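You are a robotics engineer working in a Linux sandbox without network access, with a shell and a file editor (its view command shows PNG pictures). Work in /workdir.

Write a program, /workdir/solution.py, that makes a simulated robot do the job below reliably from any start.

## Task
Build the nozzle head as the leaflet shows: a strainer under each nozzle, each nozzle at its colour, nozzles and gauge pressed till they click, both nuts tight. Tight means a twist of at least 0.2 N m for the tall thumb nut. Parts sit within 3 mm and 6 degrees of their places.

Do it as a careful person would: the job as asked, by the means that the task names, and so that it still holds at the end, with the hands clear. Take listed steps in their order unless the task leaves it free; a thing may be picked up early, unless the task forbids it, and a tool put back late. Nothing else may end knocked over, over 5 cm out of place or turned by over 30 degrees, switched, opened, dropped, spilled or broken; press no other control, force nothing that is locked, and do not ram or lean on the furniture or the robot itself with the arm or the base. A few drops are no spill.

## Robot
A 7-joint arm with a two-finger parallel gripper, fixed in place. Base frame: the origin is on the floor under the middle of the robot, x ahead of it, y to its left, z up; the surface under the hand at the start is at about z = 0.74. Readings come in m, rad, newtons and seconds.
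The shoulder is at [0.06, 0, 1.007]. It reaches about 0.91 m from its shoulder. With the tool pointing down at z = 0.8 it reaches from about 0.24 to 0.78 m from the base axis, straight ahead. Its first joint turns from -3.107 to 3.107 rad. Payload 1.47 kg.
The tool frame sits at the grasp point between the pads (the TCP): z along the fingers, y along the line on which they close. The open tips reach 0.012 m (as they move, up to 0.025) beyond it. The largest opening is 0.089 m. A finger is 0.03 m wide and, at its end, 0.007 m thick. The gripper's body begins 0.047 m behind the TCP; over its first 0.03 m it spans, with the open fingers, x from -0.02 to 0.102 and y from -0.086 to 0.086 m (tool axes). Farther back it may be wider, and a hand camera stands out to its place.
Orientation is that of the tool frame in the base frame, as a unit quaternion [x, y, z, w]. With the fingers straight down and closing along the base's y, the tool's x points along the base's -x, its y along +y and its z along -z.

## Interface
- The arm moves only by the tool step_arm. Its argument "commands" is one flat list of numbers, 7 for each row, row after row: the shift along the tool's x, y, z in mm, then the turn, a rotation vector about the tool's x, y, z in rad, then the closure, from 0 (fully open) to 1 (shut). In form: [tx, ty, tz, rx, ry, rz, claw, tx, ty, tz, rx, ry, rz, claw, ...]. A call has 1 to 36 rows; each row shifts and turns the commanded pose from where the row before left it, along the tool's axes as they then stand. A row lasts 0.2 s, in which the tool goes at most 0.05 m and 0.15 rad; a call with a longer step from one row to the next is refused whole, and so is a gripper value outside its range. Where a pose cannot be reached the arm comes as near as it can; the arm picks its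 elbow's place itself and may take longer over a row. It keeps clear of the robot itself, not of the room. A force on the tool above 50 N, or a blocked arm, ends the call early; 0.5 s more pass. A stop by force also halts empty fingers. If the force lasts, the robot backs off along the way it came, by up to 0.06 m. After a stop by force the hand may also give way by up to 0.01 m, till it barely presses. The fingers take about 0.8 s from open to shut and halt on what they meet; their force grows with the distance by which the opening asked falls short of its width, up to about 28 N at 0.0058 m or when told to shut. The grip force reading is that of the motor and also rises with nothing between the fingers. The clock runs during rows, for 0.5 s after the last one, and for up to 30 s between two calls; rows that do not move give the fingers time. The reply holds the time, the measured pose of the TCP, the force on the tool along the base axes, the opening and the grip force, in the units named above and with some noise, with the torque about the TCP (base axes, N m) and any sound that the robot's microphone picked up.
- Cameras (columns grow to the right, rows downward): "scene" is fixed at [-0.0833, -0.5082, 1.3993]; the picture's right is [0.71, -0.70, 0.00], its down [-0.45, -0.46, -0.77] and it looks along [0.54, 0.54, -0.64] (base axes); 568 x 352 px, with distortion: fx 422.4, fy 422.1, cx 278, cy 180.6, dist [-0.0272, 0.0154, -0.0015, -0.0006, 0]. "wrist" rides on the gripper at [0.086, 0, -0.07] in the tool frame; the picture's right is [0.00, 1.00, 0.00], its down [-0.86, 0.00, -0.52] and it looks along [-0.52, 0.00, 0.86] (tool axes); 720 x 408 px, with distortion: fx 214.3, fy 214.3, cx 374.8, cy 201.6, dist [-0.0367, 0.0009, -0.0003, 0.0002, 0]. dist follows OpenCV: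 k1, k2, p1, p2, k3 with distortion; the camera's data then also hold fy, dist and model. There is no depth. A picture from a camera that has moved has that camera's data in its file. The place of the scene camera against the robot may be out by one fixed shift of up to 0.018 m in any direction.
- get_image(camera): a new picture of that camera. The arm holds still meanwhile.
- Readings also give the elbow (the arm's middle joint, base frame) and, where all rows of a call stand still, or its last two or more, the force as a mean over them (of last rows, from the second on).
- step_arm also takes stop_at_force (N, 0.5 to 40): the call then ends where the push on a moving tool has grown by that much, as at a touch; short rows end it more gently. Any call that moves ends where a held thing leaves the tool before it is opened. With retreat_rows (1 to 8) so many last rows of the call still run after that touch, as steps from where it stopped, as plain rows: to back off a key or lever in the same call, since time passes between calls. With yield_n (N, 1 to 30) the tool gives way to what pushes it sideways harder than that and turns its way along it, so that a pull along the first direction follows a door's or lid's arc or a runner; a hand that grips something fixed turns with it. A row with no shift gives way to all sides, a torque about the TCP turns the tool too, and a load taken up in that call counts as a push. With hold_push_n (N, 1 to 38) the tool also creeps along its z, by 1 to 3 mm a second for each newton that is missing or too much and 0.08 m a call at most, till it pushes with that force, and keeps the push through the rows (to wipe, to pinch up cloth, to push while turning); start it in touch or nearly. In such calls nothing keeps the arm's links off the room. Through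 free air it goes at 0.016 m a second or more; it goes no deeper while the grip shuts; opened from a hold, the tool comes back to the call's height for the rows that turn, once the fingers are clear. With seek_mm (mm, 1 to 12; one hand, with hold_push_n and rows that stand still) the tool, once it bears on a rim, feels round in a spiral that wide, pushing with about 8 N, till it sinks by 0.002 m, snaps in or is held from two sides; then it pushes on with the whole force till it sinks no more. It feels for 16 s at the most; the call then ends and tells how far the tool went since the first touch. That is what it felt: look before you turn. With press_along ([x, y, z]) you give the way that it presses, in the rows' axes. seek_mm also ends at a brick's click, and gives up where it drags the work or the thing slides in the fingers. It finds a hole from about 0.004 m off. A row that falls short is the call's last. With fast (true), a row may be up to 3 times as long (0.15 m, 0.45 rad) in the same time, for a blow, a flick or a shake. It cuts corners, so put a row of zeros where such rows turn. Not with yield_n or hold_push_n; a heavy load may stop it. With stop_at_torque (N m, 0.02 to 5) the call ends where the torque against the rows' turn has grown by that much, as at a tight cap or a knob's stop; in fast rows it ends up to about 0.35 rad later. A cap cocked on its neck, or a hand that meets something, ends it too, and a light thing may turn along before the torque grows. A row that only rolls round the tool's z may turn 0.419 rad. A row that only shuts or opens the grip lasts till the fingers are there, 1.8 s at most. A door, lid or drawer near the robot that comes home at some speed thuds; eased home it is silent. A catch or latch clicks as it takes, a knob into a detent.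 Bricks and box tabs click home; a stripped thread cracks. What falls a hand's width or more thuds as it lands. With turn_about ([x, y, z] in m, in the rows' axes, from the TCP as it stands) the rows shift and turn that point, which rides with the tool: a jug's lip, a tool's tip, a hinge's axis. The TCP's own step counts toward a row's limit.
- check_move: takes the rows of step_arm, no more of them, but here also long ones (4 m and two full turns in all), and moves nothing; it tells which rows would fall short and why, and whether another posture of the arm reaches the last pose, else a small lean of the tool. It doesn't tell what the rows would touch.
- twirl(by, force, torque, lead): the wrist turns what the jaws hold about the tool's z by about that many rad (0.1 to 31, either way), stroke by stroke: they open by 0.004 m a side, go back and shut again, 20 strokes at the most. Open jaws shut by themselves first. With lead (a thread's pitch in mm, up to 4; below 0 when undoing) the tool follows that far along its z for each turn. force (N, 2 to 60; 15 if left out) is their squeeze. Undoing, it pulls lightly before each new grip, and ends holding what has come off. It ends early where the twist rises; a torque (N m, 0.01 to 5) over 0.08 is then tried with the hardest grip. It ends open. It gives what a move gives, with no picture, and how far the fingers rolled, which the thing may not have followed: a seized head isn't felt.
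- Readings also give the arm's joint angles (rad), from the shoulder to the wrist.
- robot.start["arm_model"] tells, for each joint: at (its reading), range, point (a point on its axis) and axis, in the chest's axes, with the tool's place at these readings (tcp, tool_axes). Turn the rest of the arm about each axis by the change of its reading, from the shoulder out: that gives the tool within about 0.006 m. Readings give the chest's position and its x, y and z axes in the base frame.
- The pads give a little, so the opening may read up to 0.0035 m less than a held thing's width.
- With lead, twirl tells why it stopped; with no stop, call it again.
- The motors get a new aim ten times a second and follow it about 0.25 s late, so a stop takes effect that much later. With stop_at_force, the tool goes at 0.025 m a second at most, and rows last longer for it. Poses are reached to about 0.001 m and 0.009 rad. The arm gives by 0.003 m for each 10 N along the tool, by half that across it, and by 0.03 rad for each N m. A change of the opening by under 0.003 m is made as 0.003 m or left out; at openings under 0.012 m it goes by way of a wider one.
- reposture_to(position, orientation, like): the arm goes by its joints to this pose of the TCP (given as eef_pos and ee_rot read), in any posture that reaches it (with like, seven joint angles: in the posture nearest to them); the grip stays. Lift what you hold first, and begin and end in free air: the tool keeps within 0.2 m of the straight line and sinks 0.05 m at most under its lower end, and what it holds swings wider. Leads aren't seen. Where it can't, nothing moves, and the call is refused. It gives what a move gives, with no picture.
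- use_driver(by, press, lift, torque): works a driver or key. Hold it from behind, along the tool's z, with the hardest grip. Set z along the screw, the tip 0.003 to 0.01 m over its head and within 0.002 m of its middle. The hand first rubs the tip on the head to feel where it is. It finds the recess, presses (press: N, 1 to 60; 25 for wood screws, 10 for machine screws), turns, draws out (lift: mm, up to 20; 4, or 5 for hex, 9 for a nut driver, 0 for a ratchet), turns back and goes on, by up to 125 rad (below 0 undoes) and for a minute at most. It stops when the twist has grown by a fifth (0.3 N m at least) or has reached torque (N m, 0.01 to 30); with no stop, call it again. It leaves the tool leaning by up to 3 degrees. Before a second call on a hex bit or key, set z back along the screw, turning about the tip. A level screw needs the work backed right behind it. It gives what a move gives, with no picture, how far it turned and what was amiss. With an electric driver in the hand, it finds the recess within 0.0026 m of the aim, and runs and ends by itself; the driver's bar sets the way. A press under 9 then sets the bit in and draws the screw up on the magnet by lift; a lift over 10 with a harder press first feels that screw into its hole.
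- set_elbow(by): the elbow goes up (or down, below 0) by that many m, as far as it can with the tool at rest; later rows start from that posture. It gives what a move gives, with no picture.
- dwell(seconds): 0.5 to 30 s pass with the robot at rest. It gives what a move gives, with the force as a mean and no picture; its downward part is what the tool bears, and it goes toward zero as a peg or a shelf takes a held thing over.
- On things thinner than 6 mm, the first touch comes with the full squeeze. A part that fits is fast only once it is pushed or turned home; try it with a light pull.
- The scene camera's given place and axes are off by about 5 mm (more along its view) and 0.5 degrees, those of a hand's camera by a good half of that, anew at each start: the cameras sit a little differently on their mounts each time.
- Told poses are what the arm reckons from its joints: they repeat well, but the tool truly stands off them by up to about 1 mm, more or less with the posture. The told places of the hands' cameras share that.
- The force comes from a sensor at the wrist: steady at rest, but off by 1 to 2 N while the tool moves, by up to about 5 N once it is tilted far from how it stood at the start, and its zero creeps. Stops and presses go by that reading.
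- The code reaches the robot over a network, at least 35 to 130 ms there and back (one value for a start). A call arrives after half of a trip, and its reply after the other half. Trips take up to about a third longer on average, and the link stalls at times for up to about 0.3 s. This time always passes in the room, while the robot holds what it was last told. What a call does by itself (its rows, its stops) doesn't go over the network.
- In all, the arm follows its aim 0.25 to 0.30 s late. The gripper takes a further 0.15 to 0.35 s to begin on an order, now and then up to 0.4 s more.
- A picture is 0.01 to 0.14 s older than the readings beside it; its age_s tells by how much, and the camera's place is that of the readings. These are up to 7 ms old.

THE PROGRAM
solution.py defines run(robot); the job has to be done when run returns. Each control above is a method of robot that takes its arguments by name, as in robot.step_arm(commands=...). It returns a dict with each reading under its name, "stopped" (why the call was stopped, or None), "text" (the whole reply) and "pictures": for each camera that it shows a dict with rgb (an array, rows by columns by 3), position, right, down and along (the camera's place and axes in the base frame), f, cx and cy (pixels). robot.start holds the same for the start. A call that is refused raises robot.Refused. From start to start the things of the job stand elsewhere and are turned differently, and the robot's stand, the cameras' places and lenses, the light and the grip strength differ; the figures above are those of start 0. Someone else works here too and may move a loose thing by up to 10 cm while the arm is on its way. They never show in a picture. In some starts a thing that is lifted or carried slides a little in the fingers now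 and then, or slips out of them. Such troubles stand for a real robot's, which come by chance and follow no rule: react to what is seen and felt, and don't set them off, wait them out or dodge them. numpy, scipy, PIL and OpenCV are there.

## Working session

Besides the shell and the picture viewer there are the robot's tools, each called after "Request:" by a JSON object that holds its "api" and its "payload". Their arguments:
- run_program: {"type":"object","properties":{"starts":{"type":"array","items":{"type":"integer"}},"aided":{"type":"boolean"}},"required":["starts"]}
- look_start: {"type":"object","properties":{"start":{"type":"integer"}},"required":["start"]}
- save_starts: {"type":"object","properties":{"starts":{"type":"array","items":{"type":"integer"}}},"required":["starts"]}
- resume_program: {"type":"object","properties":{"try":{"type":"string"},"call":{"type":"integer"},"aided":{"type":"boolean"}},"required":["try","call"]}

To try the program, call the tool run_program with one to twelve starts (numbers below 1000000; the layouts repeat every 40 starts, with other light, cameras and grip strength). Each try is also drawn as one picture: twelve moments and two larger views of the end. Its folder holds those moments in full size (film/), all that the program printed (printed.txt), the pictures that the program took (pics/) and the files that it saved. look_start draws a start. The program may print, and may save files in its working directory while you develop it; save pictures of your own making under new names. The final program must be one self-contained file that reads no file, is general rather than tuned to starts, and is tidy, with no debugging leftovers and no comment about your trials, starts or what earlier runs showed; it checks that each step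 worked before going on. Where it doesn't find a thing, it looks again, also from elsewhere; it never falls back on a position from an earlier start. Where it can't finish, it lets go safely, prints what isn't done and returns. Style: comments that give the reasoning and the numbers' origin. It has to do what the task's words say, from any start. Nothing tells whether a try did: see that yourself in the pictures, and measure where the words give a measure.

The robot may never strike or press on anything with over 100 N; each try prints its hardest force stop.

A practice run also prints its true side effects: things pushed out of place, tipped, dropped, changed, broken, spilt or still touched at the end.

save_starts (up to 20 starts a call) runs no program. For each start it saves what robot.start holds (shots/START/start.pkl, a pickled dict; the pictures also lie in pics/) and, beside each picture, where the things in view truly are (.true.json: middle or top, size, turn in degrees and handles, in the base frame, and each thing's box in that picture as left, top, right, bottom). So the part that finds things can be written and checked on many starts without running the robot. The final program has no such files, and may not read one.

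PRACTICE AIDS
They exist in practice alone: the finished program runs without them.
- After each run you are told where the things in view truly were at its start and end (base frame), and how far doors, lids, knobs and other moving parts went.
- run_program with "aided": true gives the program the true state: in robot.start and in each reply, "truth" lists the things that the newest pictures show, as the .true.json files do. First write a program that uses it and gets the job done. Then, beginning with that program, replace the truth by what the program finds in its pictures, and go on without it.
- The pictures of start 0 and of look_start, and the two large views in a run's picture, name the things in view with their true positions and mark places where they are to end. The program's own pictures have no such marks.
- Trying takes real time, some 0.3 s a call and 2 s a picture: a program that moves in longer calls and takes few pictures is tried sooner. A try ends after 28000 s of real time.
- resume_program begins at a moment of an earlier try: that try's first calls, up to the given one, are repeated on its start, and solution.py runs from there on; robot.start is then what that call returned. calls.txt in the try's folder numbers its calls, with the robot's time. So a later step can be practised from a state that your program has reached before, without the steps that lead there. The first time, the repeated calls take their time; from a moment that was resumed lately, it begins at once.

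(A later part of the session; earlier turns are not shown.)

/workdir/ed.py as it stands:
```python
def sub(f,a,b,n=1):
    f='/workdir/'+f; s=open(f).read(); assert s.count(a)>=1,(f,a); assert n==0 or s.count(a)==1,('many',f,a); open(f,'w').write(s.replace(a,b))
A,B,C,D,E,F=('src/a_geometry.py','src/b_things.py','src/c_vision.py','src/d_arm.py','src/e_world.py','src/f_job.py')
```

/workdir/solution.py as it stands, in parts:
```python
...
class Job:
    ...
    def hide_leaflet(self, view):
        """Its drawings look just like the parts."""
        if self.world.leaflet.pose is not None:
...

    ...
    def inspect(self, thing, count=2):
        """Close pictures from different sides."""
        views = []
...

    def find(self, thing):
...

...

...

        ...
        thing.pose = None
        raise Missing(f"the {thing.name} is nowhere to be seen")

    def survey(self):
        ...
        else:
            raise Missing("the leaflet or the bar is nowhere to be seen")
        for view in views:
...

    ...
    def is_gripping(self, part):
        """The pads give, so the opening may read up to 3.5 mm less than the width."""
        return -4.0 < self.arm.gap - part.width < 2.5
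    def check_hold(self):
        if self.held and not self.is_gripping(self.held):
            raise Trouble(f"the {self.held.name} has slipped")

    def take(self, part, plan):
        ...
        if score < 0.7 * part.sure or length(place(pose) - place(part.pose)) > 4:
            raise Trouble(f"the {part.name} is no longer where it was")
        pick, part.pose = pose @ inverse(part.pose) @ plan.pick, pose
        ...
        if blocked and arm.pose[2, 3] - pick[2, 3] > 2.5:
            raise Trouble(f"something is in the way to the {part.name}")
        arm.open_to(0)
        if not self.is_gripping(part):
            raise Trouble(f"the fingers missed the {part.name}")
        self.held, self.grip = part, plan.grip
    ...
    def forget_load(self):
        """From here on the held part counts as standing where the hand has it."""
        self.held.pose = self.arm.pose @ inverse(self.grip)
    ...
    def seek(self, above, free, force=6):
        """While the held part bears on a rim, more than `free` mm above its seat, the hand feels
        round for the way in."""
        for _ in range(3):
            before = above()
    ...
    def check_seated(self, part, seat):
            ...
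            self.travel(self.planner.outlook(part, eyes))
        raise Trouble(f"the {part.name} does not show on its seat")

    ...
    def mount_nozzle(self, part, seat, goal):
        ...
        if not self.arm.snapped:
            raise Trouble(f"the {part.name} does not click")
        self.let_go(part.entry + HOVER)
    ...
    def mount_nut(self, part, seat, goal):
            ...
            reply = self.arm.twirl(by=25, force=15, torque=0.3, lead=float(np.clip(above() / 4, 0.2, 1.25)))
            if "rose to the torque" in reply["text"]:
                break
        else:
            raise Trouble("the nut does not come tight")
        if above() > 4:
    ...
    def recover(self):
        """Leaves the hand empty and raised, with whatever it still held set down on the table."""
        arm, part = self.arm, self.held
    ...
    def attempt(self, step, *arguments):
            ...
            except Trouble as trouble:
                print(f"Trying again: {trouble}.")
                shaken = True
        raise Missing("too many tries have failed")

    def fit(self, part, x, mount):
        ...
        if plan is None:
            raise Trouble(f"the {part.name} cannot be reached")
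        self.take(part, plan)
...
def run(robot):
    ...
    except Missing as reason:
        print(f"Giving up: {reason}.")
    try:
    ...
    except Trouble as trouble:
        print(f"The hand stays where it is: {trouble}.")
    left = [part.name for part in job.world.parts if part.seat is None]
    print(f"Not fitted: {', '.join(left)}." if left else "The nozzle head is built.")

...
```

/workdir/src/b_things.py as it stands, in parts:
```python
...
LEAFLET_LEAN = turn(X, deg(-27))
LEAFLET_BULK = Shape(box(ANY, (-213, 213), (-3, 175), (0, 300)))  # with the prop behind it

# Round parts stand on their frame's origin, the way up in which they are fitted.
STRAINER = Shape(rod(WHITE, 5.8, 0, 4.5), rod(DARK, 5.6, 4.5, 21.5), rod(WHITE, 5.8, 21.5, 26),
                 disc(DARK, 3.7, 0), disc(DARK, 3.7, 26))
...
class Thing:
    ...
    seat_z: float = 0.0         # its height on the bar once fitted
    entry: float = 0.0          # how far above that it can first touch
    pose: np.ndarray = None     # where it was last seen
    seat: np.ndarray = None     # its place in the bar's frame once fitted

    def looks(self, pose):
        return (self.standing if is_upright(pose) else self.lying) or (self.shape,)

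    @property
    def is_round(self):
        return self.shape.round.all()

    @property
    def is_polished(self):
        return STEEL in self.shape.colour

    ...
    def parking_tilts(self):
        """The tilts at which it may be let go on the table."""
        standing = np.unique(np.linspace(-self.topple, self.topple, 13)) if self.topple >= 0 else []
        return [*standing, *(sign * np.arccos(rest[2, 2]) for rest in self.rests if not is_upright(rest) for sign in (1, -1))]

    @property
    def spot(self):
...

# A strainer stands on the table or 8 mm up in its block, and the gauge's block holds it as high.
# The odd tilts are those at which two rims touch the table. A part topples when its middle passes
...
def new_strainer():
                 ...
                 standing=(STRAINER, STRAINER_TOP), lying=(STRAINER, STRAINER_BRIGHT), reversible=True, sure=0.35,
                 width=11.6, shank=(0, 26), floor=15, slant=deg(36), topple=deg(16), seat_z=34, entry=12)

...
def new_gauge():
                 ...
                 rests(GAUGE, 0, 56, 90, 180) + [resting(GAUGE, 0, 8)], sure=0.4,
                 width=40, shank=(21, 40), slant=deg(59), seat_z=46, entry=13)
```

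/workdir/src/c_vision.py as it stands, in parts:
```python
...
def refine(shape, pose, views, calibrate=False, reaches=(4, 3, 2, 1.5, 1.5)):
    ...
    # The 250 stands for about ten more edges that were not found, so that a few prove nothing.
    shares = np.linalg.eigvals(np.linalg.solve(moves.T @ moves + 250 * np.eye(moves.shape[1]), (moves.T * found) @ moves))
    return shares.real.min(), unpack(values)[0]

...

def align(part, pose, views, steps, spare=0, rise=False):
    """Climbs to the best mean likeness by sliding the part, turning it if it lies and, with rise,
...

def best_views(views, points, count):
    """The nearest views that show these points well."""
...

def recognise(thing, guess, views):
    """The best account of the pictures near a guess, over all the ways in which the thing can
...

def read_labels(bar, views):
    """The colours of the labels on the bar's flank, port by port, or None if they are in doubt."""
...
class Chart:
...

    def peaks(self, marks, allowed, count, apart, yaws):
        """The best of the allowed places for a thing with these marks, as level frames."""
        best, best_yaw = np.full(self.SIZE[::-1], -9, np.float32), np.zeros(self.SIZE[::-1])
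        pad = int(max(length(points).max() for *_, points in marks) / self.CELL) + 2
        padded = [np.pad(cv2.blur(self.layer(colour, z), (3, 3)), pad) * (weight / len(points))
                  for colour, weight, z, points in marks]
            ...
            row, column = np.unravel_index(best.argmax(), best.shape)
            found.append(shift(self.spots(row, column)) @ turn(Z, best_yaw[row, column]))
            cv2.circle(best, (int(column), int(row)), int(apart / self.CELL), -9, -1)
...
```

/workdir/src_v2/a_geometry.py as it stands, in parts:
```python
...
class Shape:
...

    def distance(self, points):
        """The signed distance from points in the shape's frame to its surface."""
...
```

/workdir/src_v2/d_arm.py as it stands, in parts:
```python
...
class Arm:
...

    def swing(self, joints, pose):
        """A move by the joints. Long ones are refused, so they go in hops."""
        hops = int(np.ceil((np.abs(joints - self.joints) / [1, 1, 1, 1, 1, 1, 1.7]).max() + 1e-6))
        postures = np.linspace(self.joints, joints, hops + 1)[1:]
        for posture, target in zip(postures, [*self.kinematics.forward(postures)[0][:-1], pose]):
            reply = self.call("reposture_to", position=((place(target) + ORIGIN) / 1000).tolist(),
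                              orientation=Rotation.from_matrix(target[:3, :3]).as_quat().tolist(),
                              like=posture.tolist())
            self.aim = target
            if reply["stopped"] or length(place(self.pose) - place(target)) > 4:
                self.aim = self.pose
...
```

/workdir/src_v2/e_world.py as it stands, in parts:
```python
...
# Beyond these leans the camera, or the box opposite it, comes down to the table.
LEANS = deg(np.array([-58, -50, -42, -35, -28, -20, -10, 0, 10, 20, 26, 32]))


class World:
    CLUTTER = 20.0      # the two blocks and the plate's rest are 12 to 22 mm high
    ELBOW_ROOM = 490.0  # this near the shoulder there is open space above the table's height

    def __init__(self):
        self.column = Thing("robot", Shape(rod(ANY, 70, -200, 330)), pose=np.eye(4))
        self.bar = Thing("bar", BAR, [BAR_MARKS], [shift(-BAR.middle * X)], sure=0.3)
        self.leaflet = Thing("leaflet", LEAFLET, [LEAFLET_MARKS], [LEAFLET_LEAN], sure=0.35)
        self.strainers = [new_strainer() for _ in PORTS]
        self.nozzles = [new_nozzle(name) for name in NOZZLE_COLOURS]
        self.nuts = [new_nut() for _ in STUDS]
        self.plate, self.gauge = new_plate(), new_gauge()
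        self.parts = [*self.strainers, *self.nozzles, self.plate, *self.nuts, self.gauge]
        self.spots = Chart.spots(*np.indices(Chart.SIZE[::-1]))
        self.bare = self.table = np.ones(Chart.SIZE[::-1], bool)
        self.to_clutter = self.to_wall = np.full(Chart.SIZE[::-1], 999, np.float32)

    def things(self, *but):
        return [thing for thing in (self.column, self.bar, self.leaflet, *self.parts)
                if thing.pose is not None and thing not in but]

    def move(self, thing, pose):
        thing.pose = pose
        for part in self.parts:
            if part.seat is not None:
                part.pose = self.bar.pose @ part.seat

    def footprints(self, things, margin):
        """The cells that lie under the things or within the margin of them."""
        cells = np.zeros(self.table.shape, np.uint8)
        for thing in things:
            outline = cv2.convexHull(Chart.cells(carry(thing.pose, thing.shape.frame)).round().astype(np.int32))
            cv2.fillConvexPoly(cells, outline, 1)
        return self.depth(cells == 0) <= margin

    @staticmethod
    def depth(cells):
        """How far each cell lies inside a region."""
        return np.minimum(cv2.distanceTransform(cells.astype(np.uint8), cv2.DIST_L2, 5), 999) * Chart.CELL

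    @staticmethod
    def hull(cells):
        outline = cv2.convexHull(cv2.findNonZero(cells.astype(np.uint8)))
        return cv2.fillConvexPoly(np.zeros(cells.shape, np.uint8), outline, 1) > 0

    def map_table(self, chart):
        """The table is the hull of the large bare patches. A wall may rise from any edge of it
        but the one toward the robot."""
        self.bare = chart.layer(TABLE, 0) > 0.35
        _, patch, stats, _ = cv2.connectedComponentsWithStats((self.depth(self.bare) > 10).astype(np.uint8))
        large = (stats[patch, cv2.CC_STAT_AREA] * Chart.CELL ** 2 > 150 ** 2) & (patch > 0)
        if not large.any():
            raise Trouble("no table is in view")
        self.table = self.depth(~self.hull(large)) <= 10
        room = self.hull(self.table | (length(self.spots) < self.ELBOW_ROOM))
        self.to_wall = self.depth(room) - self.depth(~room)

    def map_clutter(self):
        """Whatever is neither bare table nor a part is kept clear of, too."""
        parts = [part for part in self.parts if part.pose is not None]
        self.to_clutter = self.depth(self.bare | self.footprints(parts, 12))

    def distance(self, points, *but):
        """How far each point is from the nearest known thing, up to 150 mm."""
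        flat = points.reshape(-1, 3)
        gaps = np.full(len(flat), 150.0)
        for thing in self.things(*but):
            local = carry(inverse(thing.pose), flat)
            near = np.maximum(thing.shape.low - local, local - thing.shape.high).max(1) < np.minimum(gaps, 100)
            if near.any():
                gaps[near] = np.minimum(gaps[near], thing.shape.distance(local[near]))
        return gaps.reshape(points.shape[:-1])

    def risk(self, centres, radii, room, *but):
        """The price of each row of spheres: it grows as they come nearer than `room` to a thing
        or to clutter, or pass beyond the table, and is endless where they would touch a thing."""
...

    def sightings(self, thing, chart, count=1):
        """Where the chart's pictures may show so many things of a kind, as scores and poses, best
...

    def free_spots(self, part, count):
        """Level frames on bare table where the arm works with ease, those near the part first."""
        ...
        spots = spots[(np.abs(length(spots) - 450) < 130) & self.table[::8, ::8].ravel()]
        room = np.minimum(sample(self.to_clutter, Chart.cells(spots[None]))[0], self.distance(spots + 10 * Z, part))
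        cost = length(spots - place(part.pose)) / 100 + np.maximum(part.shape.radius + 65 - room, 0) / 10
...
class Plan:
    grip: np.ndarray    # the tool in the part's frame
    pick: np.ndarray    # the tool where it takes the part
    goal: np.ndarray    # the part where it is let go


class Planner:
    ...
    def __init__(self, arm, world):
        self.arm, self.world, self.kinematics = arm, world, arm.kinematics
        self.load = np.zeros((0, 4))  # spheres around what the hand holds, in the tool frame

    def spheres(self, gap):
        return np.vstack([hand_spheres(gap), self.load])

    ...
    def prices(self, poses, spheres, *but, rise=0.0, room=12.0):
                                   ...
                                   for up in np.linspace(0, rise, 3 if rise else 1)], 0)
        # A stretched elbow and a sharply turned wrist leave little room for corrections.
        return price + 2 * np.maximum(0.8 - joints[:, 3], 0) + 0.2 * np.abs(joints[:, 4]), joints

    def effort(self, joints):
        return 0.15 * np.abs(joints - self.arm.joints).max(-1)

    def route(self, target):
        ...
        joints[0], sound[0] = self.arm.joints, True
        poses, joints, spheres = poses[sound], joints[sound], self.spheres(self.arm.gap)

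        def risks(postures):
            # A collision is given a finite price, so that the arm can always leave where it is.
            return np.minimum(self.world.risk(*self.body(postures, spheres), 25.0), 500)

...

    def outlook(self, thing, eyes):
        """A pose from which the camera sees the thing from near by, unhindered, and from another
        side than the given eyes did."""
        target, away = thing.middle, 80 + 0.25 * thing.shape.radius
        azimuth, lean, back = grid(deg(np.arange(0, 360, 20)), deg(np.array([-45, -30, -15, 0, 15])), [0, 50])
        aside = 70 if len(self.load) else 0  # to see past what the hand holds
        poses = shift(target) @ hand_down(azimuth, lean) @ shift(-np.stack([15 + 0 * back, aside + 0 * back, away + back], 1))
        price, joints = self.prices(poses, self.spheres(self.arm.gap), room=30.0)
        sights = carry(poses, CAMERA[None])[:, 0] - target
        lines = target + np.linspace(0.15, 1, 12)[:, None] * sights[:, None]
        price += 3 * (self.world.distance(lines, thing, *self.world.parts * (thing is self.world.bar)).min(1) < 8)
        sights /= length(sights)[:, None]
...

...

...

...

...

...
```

```bash
cd /workdir; python - <<'E'
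from ed import *
# ---- things
sub(B,'''    entry: float = 0.0          # how far above that it can first touch
    pose: np.ndarray = None     # where it was last seen
    seat: np.ndarray = None     # its place in the bar's frame once fitted
''','''    entry: float = 0.0          # how far above that it can first touch
    block: float = 0.0          # the height of the block in which it may stand
    pose: np.ndarray = None     # where it was last seen
    seat: np.ndarray = None     # its place in the bar's frame
    offered: bool = False       # whether it has been brought down to its seat
    fumbled: bool = False       # whether the last grasp of it failed
    fitted: bool = False
''')
sub(B,'''        standing = np.unique(np.linspace(-self.topple, self.topple, 13)) if self.topple >= 0 else []
        return [*standing, *(sign * np.arccos(rest[2, 2]) for rest in self.rests if not is_upright(rest) for sign in (1, -1))]
''','''        standing = np.unique(np.linspace(-self.topple, self.topple, 13)) if self.topple >= 0 else []
        lying = [np.arccos(rest[2, 2]) for rest in self.rests if not is_upright(rest)]
        return [*standing, *lying, *np.negative(lying)]
''')
sub(B,'''    @property
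    def spot(self):''','''    @property
    def level(self):
        """The height of its lowest point."""
        return self.shape.lowest(self.pose)

    @property
    def spot(self):''')
sub(B,'slant=deg(36), topple=deg(16), seat_z=34, entry=12)','slant=deg(36), topple=deg(16), seat_z=34, entry=12, block=16)')
sub(B,'slant=deg(59), seat_z=46, entry=13)','slant=deg(59), seat_z=46, entry=13, block=22)')
# ---- vision
s=open('/workdir/'+C).read()
a=s.index('def align('); b=s.index('def best_views(')
s=s[:a]+'''def align(part, pose, views, steps, rise=False):
    """Climbs to the best mean likeness by sliding the part, turning it if it lies and, with rise,
    raising or lowering it. Of three views the worst is left out, as something may be in the way."""
    shape, score = part.shape, 0.0
    for step in steps:
        spread = step * np.array([-1, 0, 1])
        dx, dy, dz, dyaw = grid(spread, spread, spread if rise else [0],
                                [0] if is_upright(pose) else spread / shape.radius)
        moves = shift(np.outer(dz, Z)) @ nudge(carry(pose, shape.middle[None])[0], dx, dy, dyaw)
        scores = np.array([[likeness(look, pose, view, moves) for view in views] for look in part.looks(pose)])
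        scores = np.sort(scores, 1)[:, len(views) // 3:].mean(1).max(0)
        score, pose = scores.max(), moves[scores.argmax()] @ pose
    return score, pose


def settle(part, pose, views, rise=False):
    """The score and pose of a round part that should show within a few mm of that pose. Colours
    alone tell little about polished steel, so there the edges have half the say."""
    score, pose = align(part, pose, views, (2, 2, 1, 1, 0.5, 0.5, 0.25), rise)
    if part.is_polished:
        share, pose = refine(part.shape, pose, views)
        score = (score + share) / 2
    return score, pose


'''+s[b:]
a=s.index('def recognise('); b=s.index('def read_labels(')
s=s[:a]+'''def best_of(finds):
    return max(finds, key=lambda find: find[0])


def recognise(thing, guess, views):
    """The best account of the pictures near a guess, over all the ways in which the thing can
    rest: a score and a pose. The guess is a level frame under the thing's middle. If it lies above
    the table, the height is fitted too, and that freedom costs some of the score."""
    shape, views = thing.shape, best_views(views, carry(guess @ thing.rests[0], thing.shape.frame), 3)
    if not views:
        return 0.0, guess @ thing.rests[0]
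    if not thing.is_round:
        return best_of(refine(shape, guess @ rest, views, reaches=(8, 6, 4, 3, 2, 1.5)) for rest in thing.rests)
    finals, raised = [], guess[2, 3] > 1
    for rest in thing.rests:
        yaws = [0.0] if is_upright(rest) else deg(np.arange(0, 180 if thing.reversible else 360, 30))
        tries = sorted((align(thing, guess @ turn(Z, yaw) @ rest, views, (4, 4, 2)) for yaw in yaws),
                       key=lambda find: -find[0])
        finals += [settle(thing, pose, views, raised) for _, pose in tries[:2]]
    score, pose = best_of(finals)
    return score - 0.1 * raised, pose


def follow(thing, pose, view):
    """The score and pose of a thing that should show within a few mm of that pose."""
    return settle(thing, pose, [view]) if thing.is_round else refine(thing.shape, pose, [view])


'''+s[b:]
s=s.replace('''    shares = np.linalg.eigvals(np.linalg.solve(moves.T @ moves + 250 * np.eye(moves.shape[1]), (moves.T * found) @ moves))
    return shares.real.min(), unpack(values)[0]''','''    shares = np.linalg.solve(moves.T @ moves + 250 * np.eye(moves.shape[1]), (moves.T * found) @ moves)
    return np.linalg.eigvals(shares).real.min(), unpack(values)[0]''')
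s=s.replace('''    def peaks(self, marks, allowed, count, apart, yaws):
        """The best of the allowed places for a thing with these marks, as level frames."""''','''    def peaks(self, marks, floor, allowed, count, apart, yaws):
        """The best of the allowed places for a thing with these marks, as level frames on a floor
        of that height."""''')
s=s.replace('np.pad(cv2.blur(self.layer(colour, z), (3, 3)), pad)','np.pad(cv2.blur(self.layer(colour, floor + z), (3, 3)), pad)')
s=s.replace('found.append(shift(self.spots(row, column)) @','found.append(shift(self.spots(row, column) + floor * Z) @')
open('/workdir/'+C,'w').write(s)

# ---- arm
sub(D,'''    def swing(self, joints, pose):
        """A move by the joints. Long ones are refused, so they go in hops."""
        hops = int(np.ceil((np.abs(joints - self.joints) / [1, 1, 1, 1, 1, 1, 1.7]).max() + 1e-6))
        postures = np.linspace(self.joints, joints, hops + 1)[1:]
        for posture, target in zip(postures, [*self.kinematics.forward(postures)[0][:-1], pose]):
            reply = self.call("reposture_to", position=((place(target) + ORIGIN) / 1000).tolist(),
                              orientation=Rotation.from_matrix(target[:3, :3]).as_quat().tolist(),
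                              like=posture.tolist())
            self.aim = target
''','''    def swing(self, joints, pose, hop=1.0):
        """A move by the joints. Long ones are refused, so they go in hops of so many radians (more
        for the roll), and in shorter ones after a refusal."""
        hops = int(np.ceil((np.abs(joints - self.joints) / [1, 1, 1, 1, 1, 1, 1.7]).max() / hop + 1e-6))
        postures = np.linspace(self.joints, joints, hops + 1)[1:]
        for posture, target in zip(postures, [*self.kinematics.forward(postures)[0][:-1], pose]):
            try:
                reply = self.call("reposture_to", position=((place(target) + ORIGIN) / 1000).tolist(),
                                  orientation=Rotation.from_matrix(target[:3, :3]).as_quat().tolist(),
                                  like=posture.tolist())
            except Trouble:
                if hop < 0.3:
                    raise
                return self.swing(joints, pose, hop / 2)
            self.aim = target
''')

# ---- world
s=open('/workdir/'+E).read()
a=s.index('class World:'); b=s.index('    def footprints(')
s=s[:a]+'''class World:
    CLUTTER = 20.0          # the two blocks and the plate's rest are 12 to 22 mm high
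    FLOORS = (0, 16, 44)    # a part that falls may stay on the table, on one of those, or on the bar
    ELBOW_ROOM = 490.0      # this near the shoulder there is open space above the table's height

    def __init__(self):
        self.column = Thing("robot", Shape(rod(ANY, 70, -200, 330)), pose=np.eye(4))
        self.bar = Thing("bar", BAR, [BAR_MARKS], [shift(-BAR.middle * X)], sure=0.3)
        self.leaflet = Thing("leaflet", LEAFLET, [LEAFLET_MARKS], [LEAFLET_LEAN], sure=0.35)
        self.easel = Thing("leaflet's prop", LEAFLET_BULK)
        self.strainers = [new_strainer() for _ in PORTS]
        self.nozzles = [new_nozzle(name) for name in NOZZLE_COLOURS]
        self.nuts = [new_nut() for _ in STUDS]
        self.plate, self.gauge = new_plate(), new_gauge()
        self.parts = [*self.strainers, *self.nozzles, self.plate, *self.nuts, self.gauge]  # in the leaflet's order
        self.spots = Chart.spots(*np.indices(Chart.SIZE[::-1]))
        self.bare = self.table = self.worktop = np.ones(Chart.SIZE[::-1], bool)
        self.to_clutter = self.to_wall = np.full(Chart.SIZE[::-1], 999, np.float32)

    def things(self, *but):
        return [thing for thing in (self.column, self.bar, self.leaflet, self.easel, *self.parts)
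                if thing.pose is not None and thing not in but]

    def loose(self, *but):
        return [part for part in self.parts if part.pose is not None and not part.fitted and part not in but]

    def assign_seats(self, labels):
        """The labels are the colours of the ports, in the order of PORTS."""
        nozzle_ports = [PORTS[labels.index(name)] for name in NOZZLE_COLOURS]
        for part, x in zip(self.parts, (*PORTS, *nozzle_ports, 0.0, *STUDS, SOCKET)):
            part.seat = shift([x, 0, part.seat_z])

    def move(self, thing, pose):
        thing.pose = pose
        for part in self.parts:
            if part.fitted:
                part.pose = self.bar.pose @ part.seat

'''+s[b:]
a=s.index('    def map_table('); b=s.index('    def distance(')
s=s[:a]+'''    def map_table(self, chart):
        """The table is the hull of the large bare patches. A wall may rise from any edge of it
        but the one toward the robot. The worktop is what is left of it without things wider than
        90 mm: the bar and the blocks are narrower, cartons and tubs are not."""
        self.bare = chart.layer(TABLE, 0) > 0.35
        _, patch, stats, _ = cv2.connectedComponentsWithStats((self.depth(self.bare) > 10).astype(np.uint8))
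        large = (stats[patch, cv2.CC_STAT_AREA] * Chart.CELL ** 2 > 150 ** 2) & (patch > 0)
        if not large.any():
            raise Trouble("no table is in view")
        self.table = self.depth(~self.hull(large)) <= 10
        self.worktop = (self.depth(self.table) > 10) & (self.depth(self.depth(~self.bare) < 45) > 45)
        room = self.hull(self.table | (length(self.spots) < self.ELBOW_ROOM))
        self.to_wall = self.depth(room) - self.depth(~room)

    def map_clutter(self):
        """Whatever is neither bare table nor a part is kept clear of, too."""
        self.bare = self.bare | self.footprints(self.loose(), 8)
        self.to_clutter = self.depth(self.bare)

    def floors(self, thing):
        """The heights on which a thing that was sighted at its pose may truly rest."""
        things_near = self.distance(thing.spot[None, :3, 3], *self.parts)[0] < 30
        return self.FLOORS if thing.is_round and (things_near or self.clutter_near(thing.middle) < 30) else (0,)

    def clutter_near(self, points):
        return sample(self.to_clutter, Chart.cells(np.reshape(points, (1, -1, 3))))[0]

'''+s[b:]
a=s.index('    def sightings('); b=s.index('    def free_spots(')
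s=s[:a]+'''    def sightings(self, thing, chart, count=1, floor=0):
        """Where the chart's pictures may show so many things of a kind, as scores and poses, best
        first. Places that other things take up are left out."""
        if floor:
            allowed = self.worktop & (self.to_clutter < 10) & ~self.footprints([self.easel, *self.loose(thing)], 3)
        else:
            allowed = (self.table if thing is self.leaflet else self.worktop) & ~self.footprints(self.things(thing), 3)
        allowed &= length(self.spots) < 880  # the arm reaches no farther
        yaws = [0.0] if thing.is_round else deg(np.arange(0, 360, 4))
        seeds = []
        for marks in thing.marks:
            for seed in chart.peaks(marks, floor, allowed, 4 + 3 * count, min(thing.shape.radius, 30), yaws):
                if all(length(place(seed) - place(other)) > 6 for other in seeds):
                    seeds.append(seed)
        finds = []
        for score, pose in sorted((recognise(thing, seed, chart.views) for seed in seeds), key=lambda find: -find[0]):
            middle = carry(pose, thing.shape.middle[None])
            apart = all(length(middle - carry(other, thing.shape.middle[None])) > 18 for _, other in finds)
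            if score > 0.5 * thing.sure and apart and self.is_vacant(thing, pose):
                finds.append((score, pose))
        return finds

    def is_vacant(self, thing, pose):
        """Whether no other thing is known to be there."""
        return self.distance(carry(pose, thing.shape.middle[None]), thing)[0] > 4

    def take_stock(self, chart):
        """Places all loose parts anew. The most distinct go first, so that their places are ruled
        out for the others."""
        for part in self.loose():
            part.pose = None
        for kind in ([self.plate], *([nozzle] for nozzle in self.nozzles), self.nuts, [self.gauge], self.strainers):
            kind = [part for part in kind if not part.fitted]
            for part, (_, pose) in zip(kind, self.sightings(kind[0], chart, len(kind)) if kind else []):
                part.pose = pose

    def refresh(self, part, views):
        """Brings a part's surroundings up to date from close pictures of it, since its neighbours
        may have been moved, too."""
        for other in self.loose(part):
            near = other.shape.distance(carry(inverse(other.pose), part.middle[None]))[0] < 80
            if near and all(view.sees(carry(other.pose, other.shape.frame)).mean() > 0.9 for view in views):
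                score, pose = recognise(other, other.spot, views)
                if score < 0.7 * other.sure or not self.is_vacant(other, pose):
                    score, pose = next(iter(self.sightings(other, Chart(views))), (0.0, None))
                other.pose = pose if score >= 0.7 * other.sure else None
        seen = np.all([Chart.warp(view, view.clear, 0) > 0.99 for view in views], 0)
        bare = np.any([Chart.warp(view, view.colours[TABLE], 0) > 0.35 for view in views], 0)
        self.bare = np.where(seen & (length(self.spots - part.middle) < 100), bare, self.bare)
        self.map_clutter()

'''+s[b:]
s=s.replace('''        room = np.minimum(sample(self.to_clutter, Chart.cells(spots[None]))[0], self.distance(spots + 10 * Z, part))''','''        room = np.minimum(self.clutter_near(spots), self.distance(spots + 10 * Z, part))''')
s=s.replace('''    pick: np.ndarray    # the tool where it takes the part
    goal: np.ndarray    # the part where it is let go
''','''    pick: np.ndarray    # the tool where it takes the part
    opening: float      # of the fingers on their way there
    goal: np.ndarray    # the part where it is let go
''')
s=s.replace('''        self.load = np.zeros((0, 4))  # spheres around what the hand holds, in the tool frame
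''','''        self.load = np.zeros((0, 4))  # spheres around what the hand holds, in the tool frame
        self.unrest = 0.0  # raised after a failure, so that the next try is not the same one again
        self.dice = np.random.default_rng(0)
''')
s=s.replace('''        return 0.15 * np.abs(joints - self.arm.joints).max(-1)
''','''        return 0.15 * np.abs(joints - self.arm.joints).max(-1) + self.unrest * self.dice.random(len(joints))

    def passing_risk(self, joints, room):
        """The risk of postures that the hand only passes through or looks from. Those keep out of
        the space above the bar, too, where a part may have been left askew."""
        centres, radii = self.body(joints, self.spheres(self.arm.gap))
        risk, bar = self.world.risk(centres, radii, room), self.world.bar
        if bar.pose is None:
            return risk
        gaps = HEADROOM.distance(carry(inverse(bar.pose), centres).reshape(-1, 3)).reshape(len(joints), -1)
        return risk + np.maximum(radii - gaps, 0).max(1) / 10
''')
s=s.replace('''        poses, joints, spheres = poses[sound], joints[sound], self.spheres(self.arm.gap)''','''        poses, joints = poses[sound], joints[sound]''')
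s=s.replace('''np.minimum(self.world.risk(*self.body(postures, spheres), 25.0), 500)''','''np.minimum(self.passing_risk(postures, 25.0), 500)''')
a=s.index('    def outlook('); b=s.index('    def seating(')
s=s[:a]+'''    def outlook(self, thing, eyes):
        """A pose from which the camera sees the thing from near by, unhindered, and from another
        side than the given eyes did; None if there is none."""
        target, away = thing.middle, 80 + 0.25 * thing.shape.radius
        azimuth, lean, back = grid(deg(np.arange(0, 360, 20)), deg(np.array([-45, -30, -15, 0, 15])), [0, 50])
        aside = [15, 70 if len(self.load) else 0, away]  # off the tool's axis, to see past what it holds
        poses = shift(target) @ hand_down(azimuth, lean) @ shift(-np.outer(back, Z) - aside)
        joints, sound = self.kinematics.solve(poses)
        price = np.where(sound, self.passing_risk(joints, 30.0) + self.strain(joints), np.inf)
        sights = carry(poses, CAMERA[None])[:, 0] - target
        lines = target + np.linspace(0.15, 1, 12)[:, None] * sights[:, None]
        price += 3 * (self.world.distance(lines, thing, *self.world.parts * (thing is self.world.bar)).min(1) < 8)
        sights /= length(sights)[:, None]
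        price += self.effort(joints) + back / 50 + 4 * np.abs(np.arccos(sights[:, 2]) - deg(33))
        for eye in eyes:
            apart = np.arccos(np.clip(sights @ (eye - target) / length(eye - target), -1, 1))
            price += 5 * np.maximum(deg(50) - apart, 0)
        return poses[price.argmin()] if np.isfinite(price.min()) else None

    @staticmethod
    def stances(part):
        """The poses that a resting part may be taken to have: its tilt in the plane of the hand's
        lean, a stack of poses, and the angle by which the fingers would come askew."""
        if not part.is_round:
            return [(0.0, part.pose @ SPINS[::12], 0.0)]
        tilt = np.arccos(np.clip(part.pose[2, 2], -1, 1))
        if is_upright(part.pose):
            return [(np.pi * np.round(tilt / np.pi), part.pose @ SPINS, 0.0)]
        # The closing fingers turn a lying part square to them, if it is longer than wide.
        stances, ends = [], [0, np.pi] if part.reversible else [0]
        for skew in deg(np.array([0, 12, 24, 36] if np.ptp(part.shank) > part.width else [0])):
            poses = nudge(part.middle, 0, 0, np.add.outer(ends, [-skew, skew]).ravel()) @ part.pose
            stances += [(tilt, poses, skew), (-tilt, poses @ turn(Z, np.pi), skew)]
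        return stances

    def picks(self, part, tilts, ground, slant_limit=np.pi):
        """The ways to take the part as it rests and then hold it at one of the tilts, with the
        ground so far above its lowest point: price, tilt and a plan without a goal, cheapest first."""
        # In its block, or on its rest, the ground is not where the part's lowest point is.
        under = part.level - part.block if is_upright(part.pose) and 5 < part.level < 13 else 0.0
        offers = []
        for before, poses, skew in self.stances(part):
            ways, opening = [], part.width + 14 + 30 * np.tan(skew)
            for lean, tilt in itertools.product(LEANS, tilts):
                slant, lean_after = wrap(lean + before), wrap(lean + before - tilt)
                if abs(slant) <= slant_limit + 1e-3 and LEANS[0] - 0.01 < lean_after < LEANS[-1] + 0.01:
                    grounds = resting(part.shape, before, under), resting(part.shape, tilt, -ground)
                    grip, held = best_grip(part, slant, grounds)
                    if held >= 4:
                        ways.append((tilt, grip, abs(lean) + abs(lean_after) + 12 / held + 6 * skew))
            if ways:
                picks = np.array([poses @ grip for _, grip, _ in ways])
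                prices, joints = self.prices(picks.reshape(-1, 4, 4), hand_spheres(opening), part, rise=HOVER)
                prices = (prices + self.effort(joints)).reshape(len(ways), -1)
                offers += [(price.min() + more, tilt, Plan(grip, pick[price.argmin()], opening, None))
                           for (tilt, grip, more), pick, price in zip(ways, picks, prices)]
        return sorted(offers, key=lambda offer: offer[0])

'''+s[b:]
s=s.replace('''        # A stretched elbow and a sharply turned wrist leave little room for corrections.
        return price + 2 * np.maximum(0.8 - joints[:, 3], 0) + 0.2 * np.abs(joints[:, 4]), joints
''','''        return price + self.strain(joints), joints

    @staticmethod
    def strain(joints):
        """A stretched elbow and a sharply turned wrist leave little room for corrections."""
        return 2 * np.maximum(0.8 - joints[:, 3], 0) + 0.2 * np.abs(joints[:, 4])
''')
s=s.replace('''    def seating(self, part, grip, seat, roll=None):
        """The price of the best way round to hold a part on its seat, and its pose then."""
        goals = self.world.bar.pose @ seat @ (SPINS if part.is_round else SPINS[::12])
        price, joints = self.prices(goals @ grip, hand_spheres(part.width + 10), part, rise=part.entry + HOVER)
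        price += self.effort(joints) / 2 if roll is None else np.abs(joints[:, 6] - roll)
''','''    def seating(self, part, grip):
        """The price of the best way round to hold a part on its seat, and its pose then. For a nut
        the wrist is wound back, as the first stroke rolls it on by up to 4.7 rad."""
        goals = self.world.bar.pose @ part.seat @ (SPINS if part.is_round else SPINS[::12])
        price, joints = self.prices(goals @ grip, hand_spheres(part.width + 10), part, rise=part.entry + HOVER)
        price += np.abs(joints[:, 6] + 2.4) if part in self.world.nuts else self.effort(joints) / 2
''')
a=s.index('    def plan_fitting(')
s=s[:a]+'''    @staticmethod
    def cheapest(offers, finish):
        """Of the picks, the one that is cheapest together with its finish: the price and the plan."""
        best = np.inf, None
        for price, tilt, plan in offers:
            if price < best[0]:
                more, plan.goal = finish(plan.grip, tilt)
                best = min(best, (price + more, plan), key=lambda offer: offer[0])
        return best

    def plan_fitting(self, part):
        """The cheapest way to carry a part straight to its seat."""
        offers = self.picks(part, [0.0], part.floor - 1.5, part.slant)
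        return self.cheapest(offers, lambda grip, _: self.seating(part, grip))

    def plan_staging(self, part):
        """The cheapest way to stand a part up within easy reach or, failing that, to lay it there."""
        offers = self.picks(part, part.parking_tilts, 0.0)
        return self.cheapest(offers, lambda grip, tilt: self.parking(part, grip, tilt))

    def plan_shove(self, part):
        """How the shut fingers best push a part some 40 mm into the open: the pose in which they
        come down beside it and their move from there, or None. They may brush other loose parts."""
        world, hand = self.world, hand_spheres(0)
        bearing, facing, lean, back = grid(deg(np.arange(0, 360, 15)), deg(np.arange(0, 360, 90)),
                                           deg(np.array([-20, 0, 20])), part.shape.radius + np.array([5, 15, 25]))
        ways = turn(Z, bearing)[:, :3, 0]
        tips = place(part.spot) + np.outer(part.level + 3 + 15 * np.abs(np.sin(lean)), Z)
        poses = shift(tips) @ hand_down(bearing + facing, lean) @ shift(-tip_reach(0) * Z)
        starts = shift(-back[:, None] * ways) @ poses
        price, joints = self.prices(starts, hand, rise=HOVER, room=8.0)
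        price += self.effort(joints) + 2 * np.abs(lean) + back / 30 + np.abs(np.cos(facing))
        for ahead in (-10, 10, 25):
            price += self.prices(shift(ahead * ways) @ poses, hand, *world.loose(), room=8.0)[0]
            front = part.middle + (ahead + part.shape.radius) * ways
            room = np.minimum(world.distance(front, part), world.clutter_near(front))
            price += np.maximum(45 - room, 0) / 10
        best = price.argmin()
        return (starts[best], (back[best] + 25) * ways[best]) if np.isfinite(price[best]) else None
'''
s=s.replace('''LEANS = deg(np.array([-58, -50, -42, -35, -28, -20, -10, 0, 10, 20, 26, 32]))
''','''LEANS = deg(np.array([-58, -50, -42, -35, -28, -20, -10, 0, 10, 20, 26, 32]))
HEADROOM = Shape(box(ANY, (-110, 166), (-30, 30), (0, 100)))  # the bar with the gauge's top, and a little more
''')
open('/workdir/'+E,'w').write(s)
E
cat > src/f_job.py <<'E'

# ----------------------------------------------------------------------------------------------
# The job
# ----------------------------------------------------------------------------------------------

class Job:
    TRIES = 12  # for each part; standing it up, fetching it nearer or shoving it clear uses one, too

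    def __init__(self, robot):
        self.arm, self.world, self.camera = Arm(robot), World(), Camera()
        self.planner = Planner(self.arm, self.world)
        self.held, self.grip, self.taken_from = None, None, None

    # --- Looking ---

    def travel(self, pose):
        for joints, stop in self.planner.route(pose):
            self.arm.swing(joints, stop)
            self.check_hold()

    def picture(self):
        spheres = self.planner.spheres(self.arm.gap)
        view = View(self.camera, self.arm.robot.get_image(camera="wrist")["pictures"]["wrist"],
                    np.c_[carry(self.arm.pose, spheres[:, :3]), spheres[:, 3]])
        self.hide_leaflet(view)
        for part in self.world.parts:
            if part.fitted:
                view.hide(carry(part.pose, part.shape.frame))
        return view

    def hide_leaflet(self, view):
        """Its drawings look just like the parts."""
        if self.world.leaflet.pose is not None:
            view.hide(carry(self.world.leaflet.pose, LEAFLET_OUTLINE))

    def sweep(self, radius, height, side):
        """Pictures along an arc around the shoulder, wherever the hand has room. Turned to one
        side, the camera takes in a strip 800 mm wide."""
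        bearings = deg(np.arange(-56, 104, 17) - 4 * side)
        poses = turn(Z, bearings) @ shift([radius, 0, height]) @ hand_down(side * np.pi / 2)
        price, joints = self.planner.prices(poses, self.planner.spheres(self.arm.gap), room=30.0)
        if abs(joints[-1, 0] - self.arm.joints[0]) < abs(joints[0, 0] - self.arm.joints[0]):
            poses, price = poses[::-1], price[::-1]
        views = []
        for pose in poses[price < 2.5]:
            self.travel(pose)
            views.append(self.picture())
        return views

    def inspect(self, thing, count=2):
        """Close pictures from different sides."""
        views = []
        for _ in range(count):
            pose = self.planner.outlook(thing, [place(view.pose) for view in views])
            if pose is not None:
                self.travel(pose)
                views.append(self.picture())
        return views

    def guesses(self, thing, near):
        """Ever less likely poses of a thing: where it was last seen, around there (in the pictures
        that the caller adds to `near`), then all over the table, from one side and from the other."""
        world = self.world

        def sightings(chart):
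            for floor in world.FLOORS if thing.is_round else (0,):
                thing.pose = None
                yield from [pose for _, pose in world.sightings(thing, chart, 2, floor)[:2 if floor else 4]]

        if thing.pose is not None:
            yield thing.pose
            yield from sightings(Chart(list(near))) if near else ()
        for side in (1, -1):
            thing.pose = None
            chart = Chart(self.sweep(400, 190, side) + self.sweep(600, 150, -side))
            if thing in world.parts:
                world.take_stock(chart)
            yield from sightings(chart)

    def find(self, thing):
        """Makes sure where a thing is and how it rests. Every guess is looked at from near by."""
        near = []
        for guess in self.guesses(thing, near):
            self.world.move(thing, guess)
            views = self.inspect(thing)
            score, pose = best_of(recognise(thing, shift(floor * Z) @ thing.spot, views)
                                  for floor in self.world.floors(thing))
            if score >= thing.sure:
                self.world.move(thing, pose)
                self.world.refresh(thing, views)
                return
            near += views
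        thing.pose = None
        raise Missing(f"the {thing.name} is nowhere to be seen")

    def survey(self):
        """Maps the table, reads the labels and places all parts. Says whether that is done."""
        world, views = self.world, []
        self.camera.mount = np.eye(4)
        # The leaflet stands about 500 mm or more from the shoulder and leans away, so this arc is free.
        for side in (1, -1):
            views += self.sweep(400, 190, side)
            self.camera.learn_table(views)
            chart = Chart(views)
            world.map_table(chart)
            for thing in (world.leaflet, world.bar):
                thing.pose = next((pose for _, pose in world.sightings(thing, chart)), None)
            if world.leaflet.pose is not None and world.bar.pose is not None:
                break
        else:
            raise Missing("the leaflet or the bar is nowhere to be seen")

        # Seen from all sides, the bar tells how the camera truly sits on the hand.
        near = self.inspect(world.bar, 4)
        score, world.bar.pose = refine(BAR, world.bar.pose, near, calibrate=True, reaches=(8, 6, 4, 3, 2, 1.5, 1.5))
        labels = read_labels(world.bar, near + views) or read_labels(world.bar, self.inspect(world.bar, 6))
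        if score < world.bar.sure or labels is None:
            world.bar.pose = world.leaflet.pose = None
            raise Trouble("the bar and its labels do not show clearly")
        world.assign_seats(labels)
        world.leaflet.pose = world.easel.pose = recognise(world.leaflet, world.leaflet.spot, views)[1]
        for view in views + near:
            self.hide_leaflet(view)

        chart = Chart(views + near + self.sweep(600, 150, -1))
        world.map_table(chart)
        world.take_stock(chart)
        world.map_clutter()
        return True

    def sight_bar(self):
        """Corrects the bar's pose from where the hand is. Says whether it showed, and gives the picture."""
        bar, view = self.world.bar, self.picture()
        score, pose = follow(bar, bar.pose, view)
        if score >= bar.sure:
            self.world.move(bar, pose)
        return score >= bar.sure, view

    def height_on_seat(self, part):
        """How far above its seat a part shows, in steps of 4 mm, or None if it is not there. Seen
        at a slant, a wrong height shows as a shift to the side. The first look is from where the
        hand is; other sides follow unless it shows the part fully seated."""
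        eyes, heights = [], []
        for _ in range(3):
            view = self.sight_bar()[1]
            part.pose = self.world.bar.pose @ part.seat
            for height in np.arange(0, part.entry + 3, 4):
                score, seen = follow(part, shift(height * Z) @ part.pose, view)
                if score > 0.8 * part.sure and length((place(seen) - place(part.pose))[:2]) < 2.5:
                    heights.append(height)
                    break
            if 0 in heights:
                return 0
            eyes.append(place(view.pose))
            pose = self.planner.outlook(part, eyes)
            if pose is not None and len(eyes) < 3:
                self.travel(pose)
        return min(heights, default=None)

    # --- Handling ---

    def is_gripping(self, part):
        """The pads give, so the opening may read up to 3.5 mm less than the width."""
        return -4.0 < self.arm.gap - part.width < 2.5

    def check_hold(self):
        if self.held and not self.is_gripping(self.held):
            raise Trouble(f"the {self.held.name} has slipped")

    def grasp(self, part, plan):
        """Comes down on the part after a last look at it, and shuts the fingers."""
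        arm = self.arm
        arm.open_to(plan.opening)
        self.travel(shift(HOVER * Z) @ plan.pick)
        score, seen = follow(part, part.pose, self.picture())
        moved = carry(seen, part.shape.middle[None])[0] - part.middle
        if score < 0.6 * part.sure or length(moved) > 4:
            raise Trouble(f"the {part.name} is no longer where it was")
        # Edges are exact, but shading can mislead one picture's colours, so those are averaged.
        correction = shift(moved / 2) if part.is_round else seen @ inverse(part.pose)
        pick, part.pose, part.fumbled = correction @ plan.pick, correction @ part.pose, True
        blocked = arm.slide_to(shift(0.7 * HOVER * Z) @ pick, touch=6, step=5) or arm.slide_to(pick, touch=5, step=4)
        if blocked and arm.pose[2, 3] - pick[2, 3] > 2.5:
            raise Trouble(f"something is in the way to the {part.name}")
        arm.open_to(0)
        if not self.is_gripping(part):
            raise Trouble(f"the fingers missed the {part.name}")
        self.held, self.grip, self.taken_from = part, plan.grip, part.pose
        self.planner.load = thing_spheres(part.shape, inverse(plan.grip))
        part.pose, part.fumbled = None, False

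    def take(self, part, plan):
        self.grasp(part, plan)
        self.arm.slide(HOVER * Z)
        self.check_hold()

    def forget_load(self):
        """From here on the held part counts as standing where the hand has it."""
        self.held.pose = self.arm.pose @ inverse(self.grip)
        self.held, self.planner.load = None, np.zeros((0, 4))

    def let_go(self, rise, spread=12):
        self.arm.open_to(self.held.width + spread)
        self.forget_load()
        self.arm.slide(rise * Z)

    def set_down(self, goal):
        pose = goal @ self.grip
        self.travel(shift(HOVER * Z) @ pose)
        if not self.arm.slide_to(shift(10 * Z) @ pose, touch=5, step=5):
            self.arm.slide_to(shift(-1.5 * Z) @ pose, touch=3, step=2)
        self.check_hold()
        self.let_go(HOVER, spread=20)

    def shove(self, part):
        """Pushes a part away from whatever keeps the fingers from it."""
        arm, plan = self.arm, self.planner.plan_shove(part)
        if plan is None:
            raise Trouble(f"the {part.name} cannot be reached")
        start, move = plan
        arm.open_to(0)
        self.travel(shift(HOVER * Z) @ start)
        arm.slide_to(start, touch=4, step=4)
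        if arm.pose[2, 3] - start[2, 3] > 3:
            raise Trouble(f"something is in the way beside the {part.name}")
        arm.slide(move, touch=5, step=4)
        arm.slide(HOVER * Z)
        part.pose, part.fumbled = shift(40 * move / length(move)) @ part.pose, False

    def fetch(self, part):
        """Gets a part into the hand, held so that it can be fitted, or else brings it a step nearer
        to that: stands it up, moves it within easy reach or shoves it clear. Says which it was."""
        self.find(part)
        price, plan = self.planner.plan_fitting(part)
        detour, staging = self.planner.plan_staging(part) if price > 5 else (np.inf, None)
        can_shove = part.is_round and not (is_upright(part.pose) and 5 < part.level < 11)  # not in its block
        if can_shove and (part.fumbled or not (plan or staging)):
            self.shove(part)
        elif detour + 3 < price:  # a second grasp and look are worth about that much
            self.take(part, staging)
            self.set_down(staging.goal)
        elif plan:
            self.take(part, plan)
            return True
        else:
            raise Trouble(f"the {part.name} cannot be reached")
        return False

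    def lower(self, part):
        """Brings the held part over its seat and down until it bears. Gives the tool's height at
        which the part would be fully seated."""
        arm, world = self.arm, self.world

        def hover():
            relative = inverse(world.bar.pose) @ self.planner.seating(part, self.grip)[1] @ self.grip
            self.travel(shift((part.entry + HOVER) * Z) @ world.bar.pose @ relative)
            return relative

        relative = hover()
        if part in world.nozzles:
            strainer = world.strainers[PORTS.index(part.seat[0, 3])]
            if self.height_on_seat(strainer) != 0:
                strainer.fitted = False
                raise Trouble(f"the strainer for the {part.name} is not in its port")
            relative = hover()
        if not self.sight_bar()[0]:
            self.find(world.bar)
            relative = hover()
        pose, part.offered = world.bar.pose @ relative, True
        if not arm.slide_to(shift((part.entry + 10) * Z) @ pose, touch=5, step=5):
            arm.slide_to(pose, touch=3, step=2)
        self.check_hold()
        return pose[2, 3]

    def regrasp(self, part, height):
        """Takes hold again of a part that an earlier try left that high above its seat. Gives the
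        tool's height at which it would be fully seated."""
        part.pose = shift(height * Z) @ self.world.bar.pose @ part.seat
        plan = self.planner.plan_fitting(part)[1]
        if plan is None:
            raise Trouble(f"the {part.name} cannot be reached on its seat")
        plan.pick = shift(height * Z) @ plan.goal @ plan.grip
        self.grasp(part, plan)
        return self.arm.pose[2, 3] - height

    def work_in(self, part, above, free, limit):
        """While the held part bears on a rim, more than `free` mm above its seat, the hand feels
        round for the way in. The limit lies 4 mm or more over where it should stop, as it may have
        slid down in the fingers."""
        for _ in range(3):
            before = above()
            if before < free:
                break
            self.arm.push_down(6, 0.6, seek_mm=4)
            self.check_hold()
            if before - above() < 1.5:
                break
        if above() > limit:
            raise Trouble(f"the {part.name} does not go onto its seat")

    def press_home(self, part, between):
        """Presses until the click is heard. That takes 15 N or more; the push is raised by steps."""
        for force in (23, 30, 36):
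            between()
            self.arm.push_down(force, 3)
            if self.arm.snapped:
                return
        raise Trouble(f"the {part.name} does not click")

    def check_seated(self, part):
        if self.height_on_seat(part) != 0:
            raise Trouble(f"the {part.name} does not show on its seat")

    # --- The five kinds of step. Each begins with the part held on its seat's rim or nearer, and
    # above() tells how far the hand has yet to go down. ---

    def mount_strainer(self, part, above):
        self.work_in(part, above, free=4, limit=8)
        self.let_go(part.entry + HOVER)
        self.check_seated(part)

    def mount_nozzle(self, part, above):
        # It stops on the port's collar, 5 mm above its seat. The fingertips bear on its flange.
        self.work_in(part, above, free=7, limit=11)
        self.press_home(part, self.check_hold)
        self.let_go(part.entry + HOVER)

    def mount_plate(self, part, above):
        # A plate that sits askew in the fingers binds on the nozzles, and drops home when let go.
        self.work_in(part, above, free=2.5, limit=15)
        self.let_go(part.entry + HOVER)
        self.check_seated(part)

    def mount_nut(self, part, above):
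        self.work_in(part, above, free=10.5, limit=14)  # the thread takes 8 mm above the seat
        self.forget_load()
        for call in range(8):
            # M8's pitch is 1.25 mm, so 20 rad take the hand 4 mm down; it is set back up to that
            # height, as the nut may lag. The torque has a margin over the 0.2 N m that is asked
            # for, a smaller one if the pads seem to slip before they reach it.
            reply = self.arm.twirl(by=20, force=15, torque=0.3 if call < 4 else 0.25, lead=1.25)
            tight = "rose to the torque" in reply["text"]
            if tight:
                break
            self.arm.slide((3.5 - above()) * Z, step=3)
        self.arm.slide((part.entry + HOVER) * Z)
        if not tight:
            raise Trouble("the nut does not come tight")
        self.check_seated(part)

    def mount_gauge(self, part, above):
        def touch_top():
            pose = self.planner.pressing(part)
            self.arm.slide(max(pose[2, 3] + HOVER - self.arm.pose[2, 3], 0) * Z)
            self.travel(shift(HOVER * Z) @ pose)
            self.arm.slide_to(pose, touch=4, step=3)

        self.work_in(part, above, free=4, limit=8)
        self.let_go(part.entry + HOVER)
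        self.check_seated(part)
        # It would slide in the pads before it clicks, so the shut fingers press it from above.
        self.arm.open_to(0)
        self.press_home(part, touch_top)
        self.arm.slide(HOVER * Z)

    def fit(self, part):
        """One try at a part. Says whether it is now fitted."""
        mount = {"strainer": self.mount_strainer, "nozzle": self.mount_nozzle, "plate": self.mount_plate,
                 "nut": self.mount_nut, "gauge": self.mount_gauge}[part.name.split()[-1]]
        height = self.height_on_seat(part) if part.offered else None
        self.arm.snapped = False
        if height is not None:
            seated = self.regrasp(part, height)
        else:
            part.offered = False
            if not self.fetch(part):
                return False
            seated = self.lower(part)
        mount(part, lambda: self.arm.pose[2, 3] - seated)
        part.fitted = True
        self.world.move(part, None)
        return True

    def recover(self):
        """Leaves the hand empty and raised, with whatever it still held set down on the table."""
        arm, part = self.arm, self.held
        if part and self.is_gripping(part):
            arm.slide((HOVER + part.entry * part.offered) * Z)
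            part.pose, part.offered = self.taken_from, False
            offers = [self.planner.parking(part, self.grip, tilt) for tilt in part.parking_tilts]
            part.pose = None
            self.set_down(min(offers, key=lambda offer: offer[0])[1])
            return
        if part:
            self.forget_load()
            part.pose = part.spot @ part.rests[0]
        arm.open_to(min(arm.gap + 10, FULL_GAP) if arm.closure == 1 and arm.gap > 2 else arm.gap)
        arm.slide(np.clip(170 - arm.pose[2, 3], 5, HOVER + 20) * Z)

    def attempt(self, step, *arguments):
        """Repeats a step until it says that it is done, with a fresh start after every trouble."""
        shaken, self.planner.unrest = False, 0.0
        for _ in range(self.TRIES):
            try:
                if shaken:
                    self.recover()
                shaken = False
                if step(*arguments):
                    return
            except Trouble as trouble:
                print(f"Trying again: {trouble}.")
                shaken, self.planner.unrest = True, min(self.planner.unrest + 0.5, 3.0)
        raise Missing("too many tries have failed")

    def fit_next(self):
        """The parts go on in the leaflet's order; one that has come off again comes first."""
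        return self.fit(next(part for part in self.world.parts if not part.fitted))

    def build(self):
        self.attempt(self.survey)
        for _ in range(2 * len(self.world.parts)):
            if not self.world.gauge.fitted:
                self.attempt(self.fit_next)

    def retire(self):
        self.recover()
        self.travel(turn(Z, heading(place(self.arm.pose))) @ shift([380, 0, 260]) @ hand_down(np.pi))


def run(robot):
    job = Job(robot)
    try:
        job.build()
    except Missing as reason:
        print(f"Giving up: {reason}.")
    try:
        job.retire()
    except Trouble as trouble:
        print(f"The hand stays where it is: {trouble}.")
    left = [part.name for part in job.world.parts if not part.fitted]
    print(f"Not fitted: {', '.join(left)}." if left else "The nozzle head is built.")
E
python - <<'E'
import sys; sys.path.insert(0,'/workdir')
from ed import *
sub(B,'''LEAFLET_BULK = Shape(box(ANY, (-213, 213), (-3, 175), (0, 300)))  # with the prop behind it
''','''LEAFLET_BULK = Shape(box(ANY, (-213, 213), (-3, 175), (0, 300)))  # with the prop behind it
LEAFLET_OUTLINE = np.vstack([np.stack(grid(np.linspace(-216, 216, 15), [0], np.linspace(-3, 303, 11)), 1),
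                             np.stack(grid(np.linspace(-216, 216, 15), [175], [88]), 1)])  # and the prop's foot
''')
E
```

```text
(no output)
```

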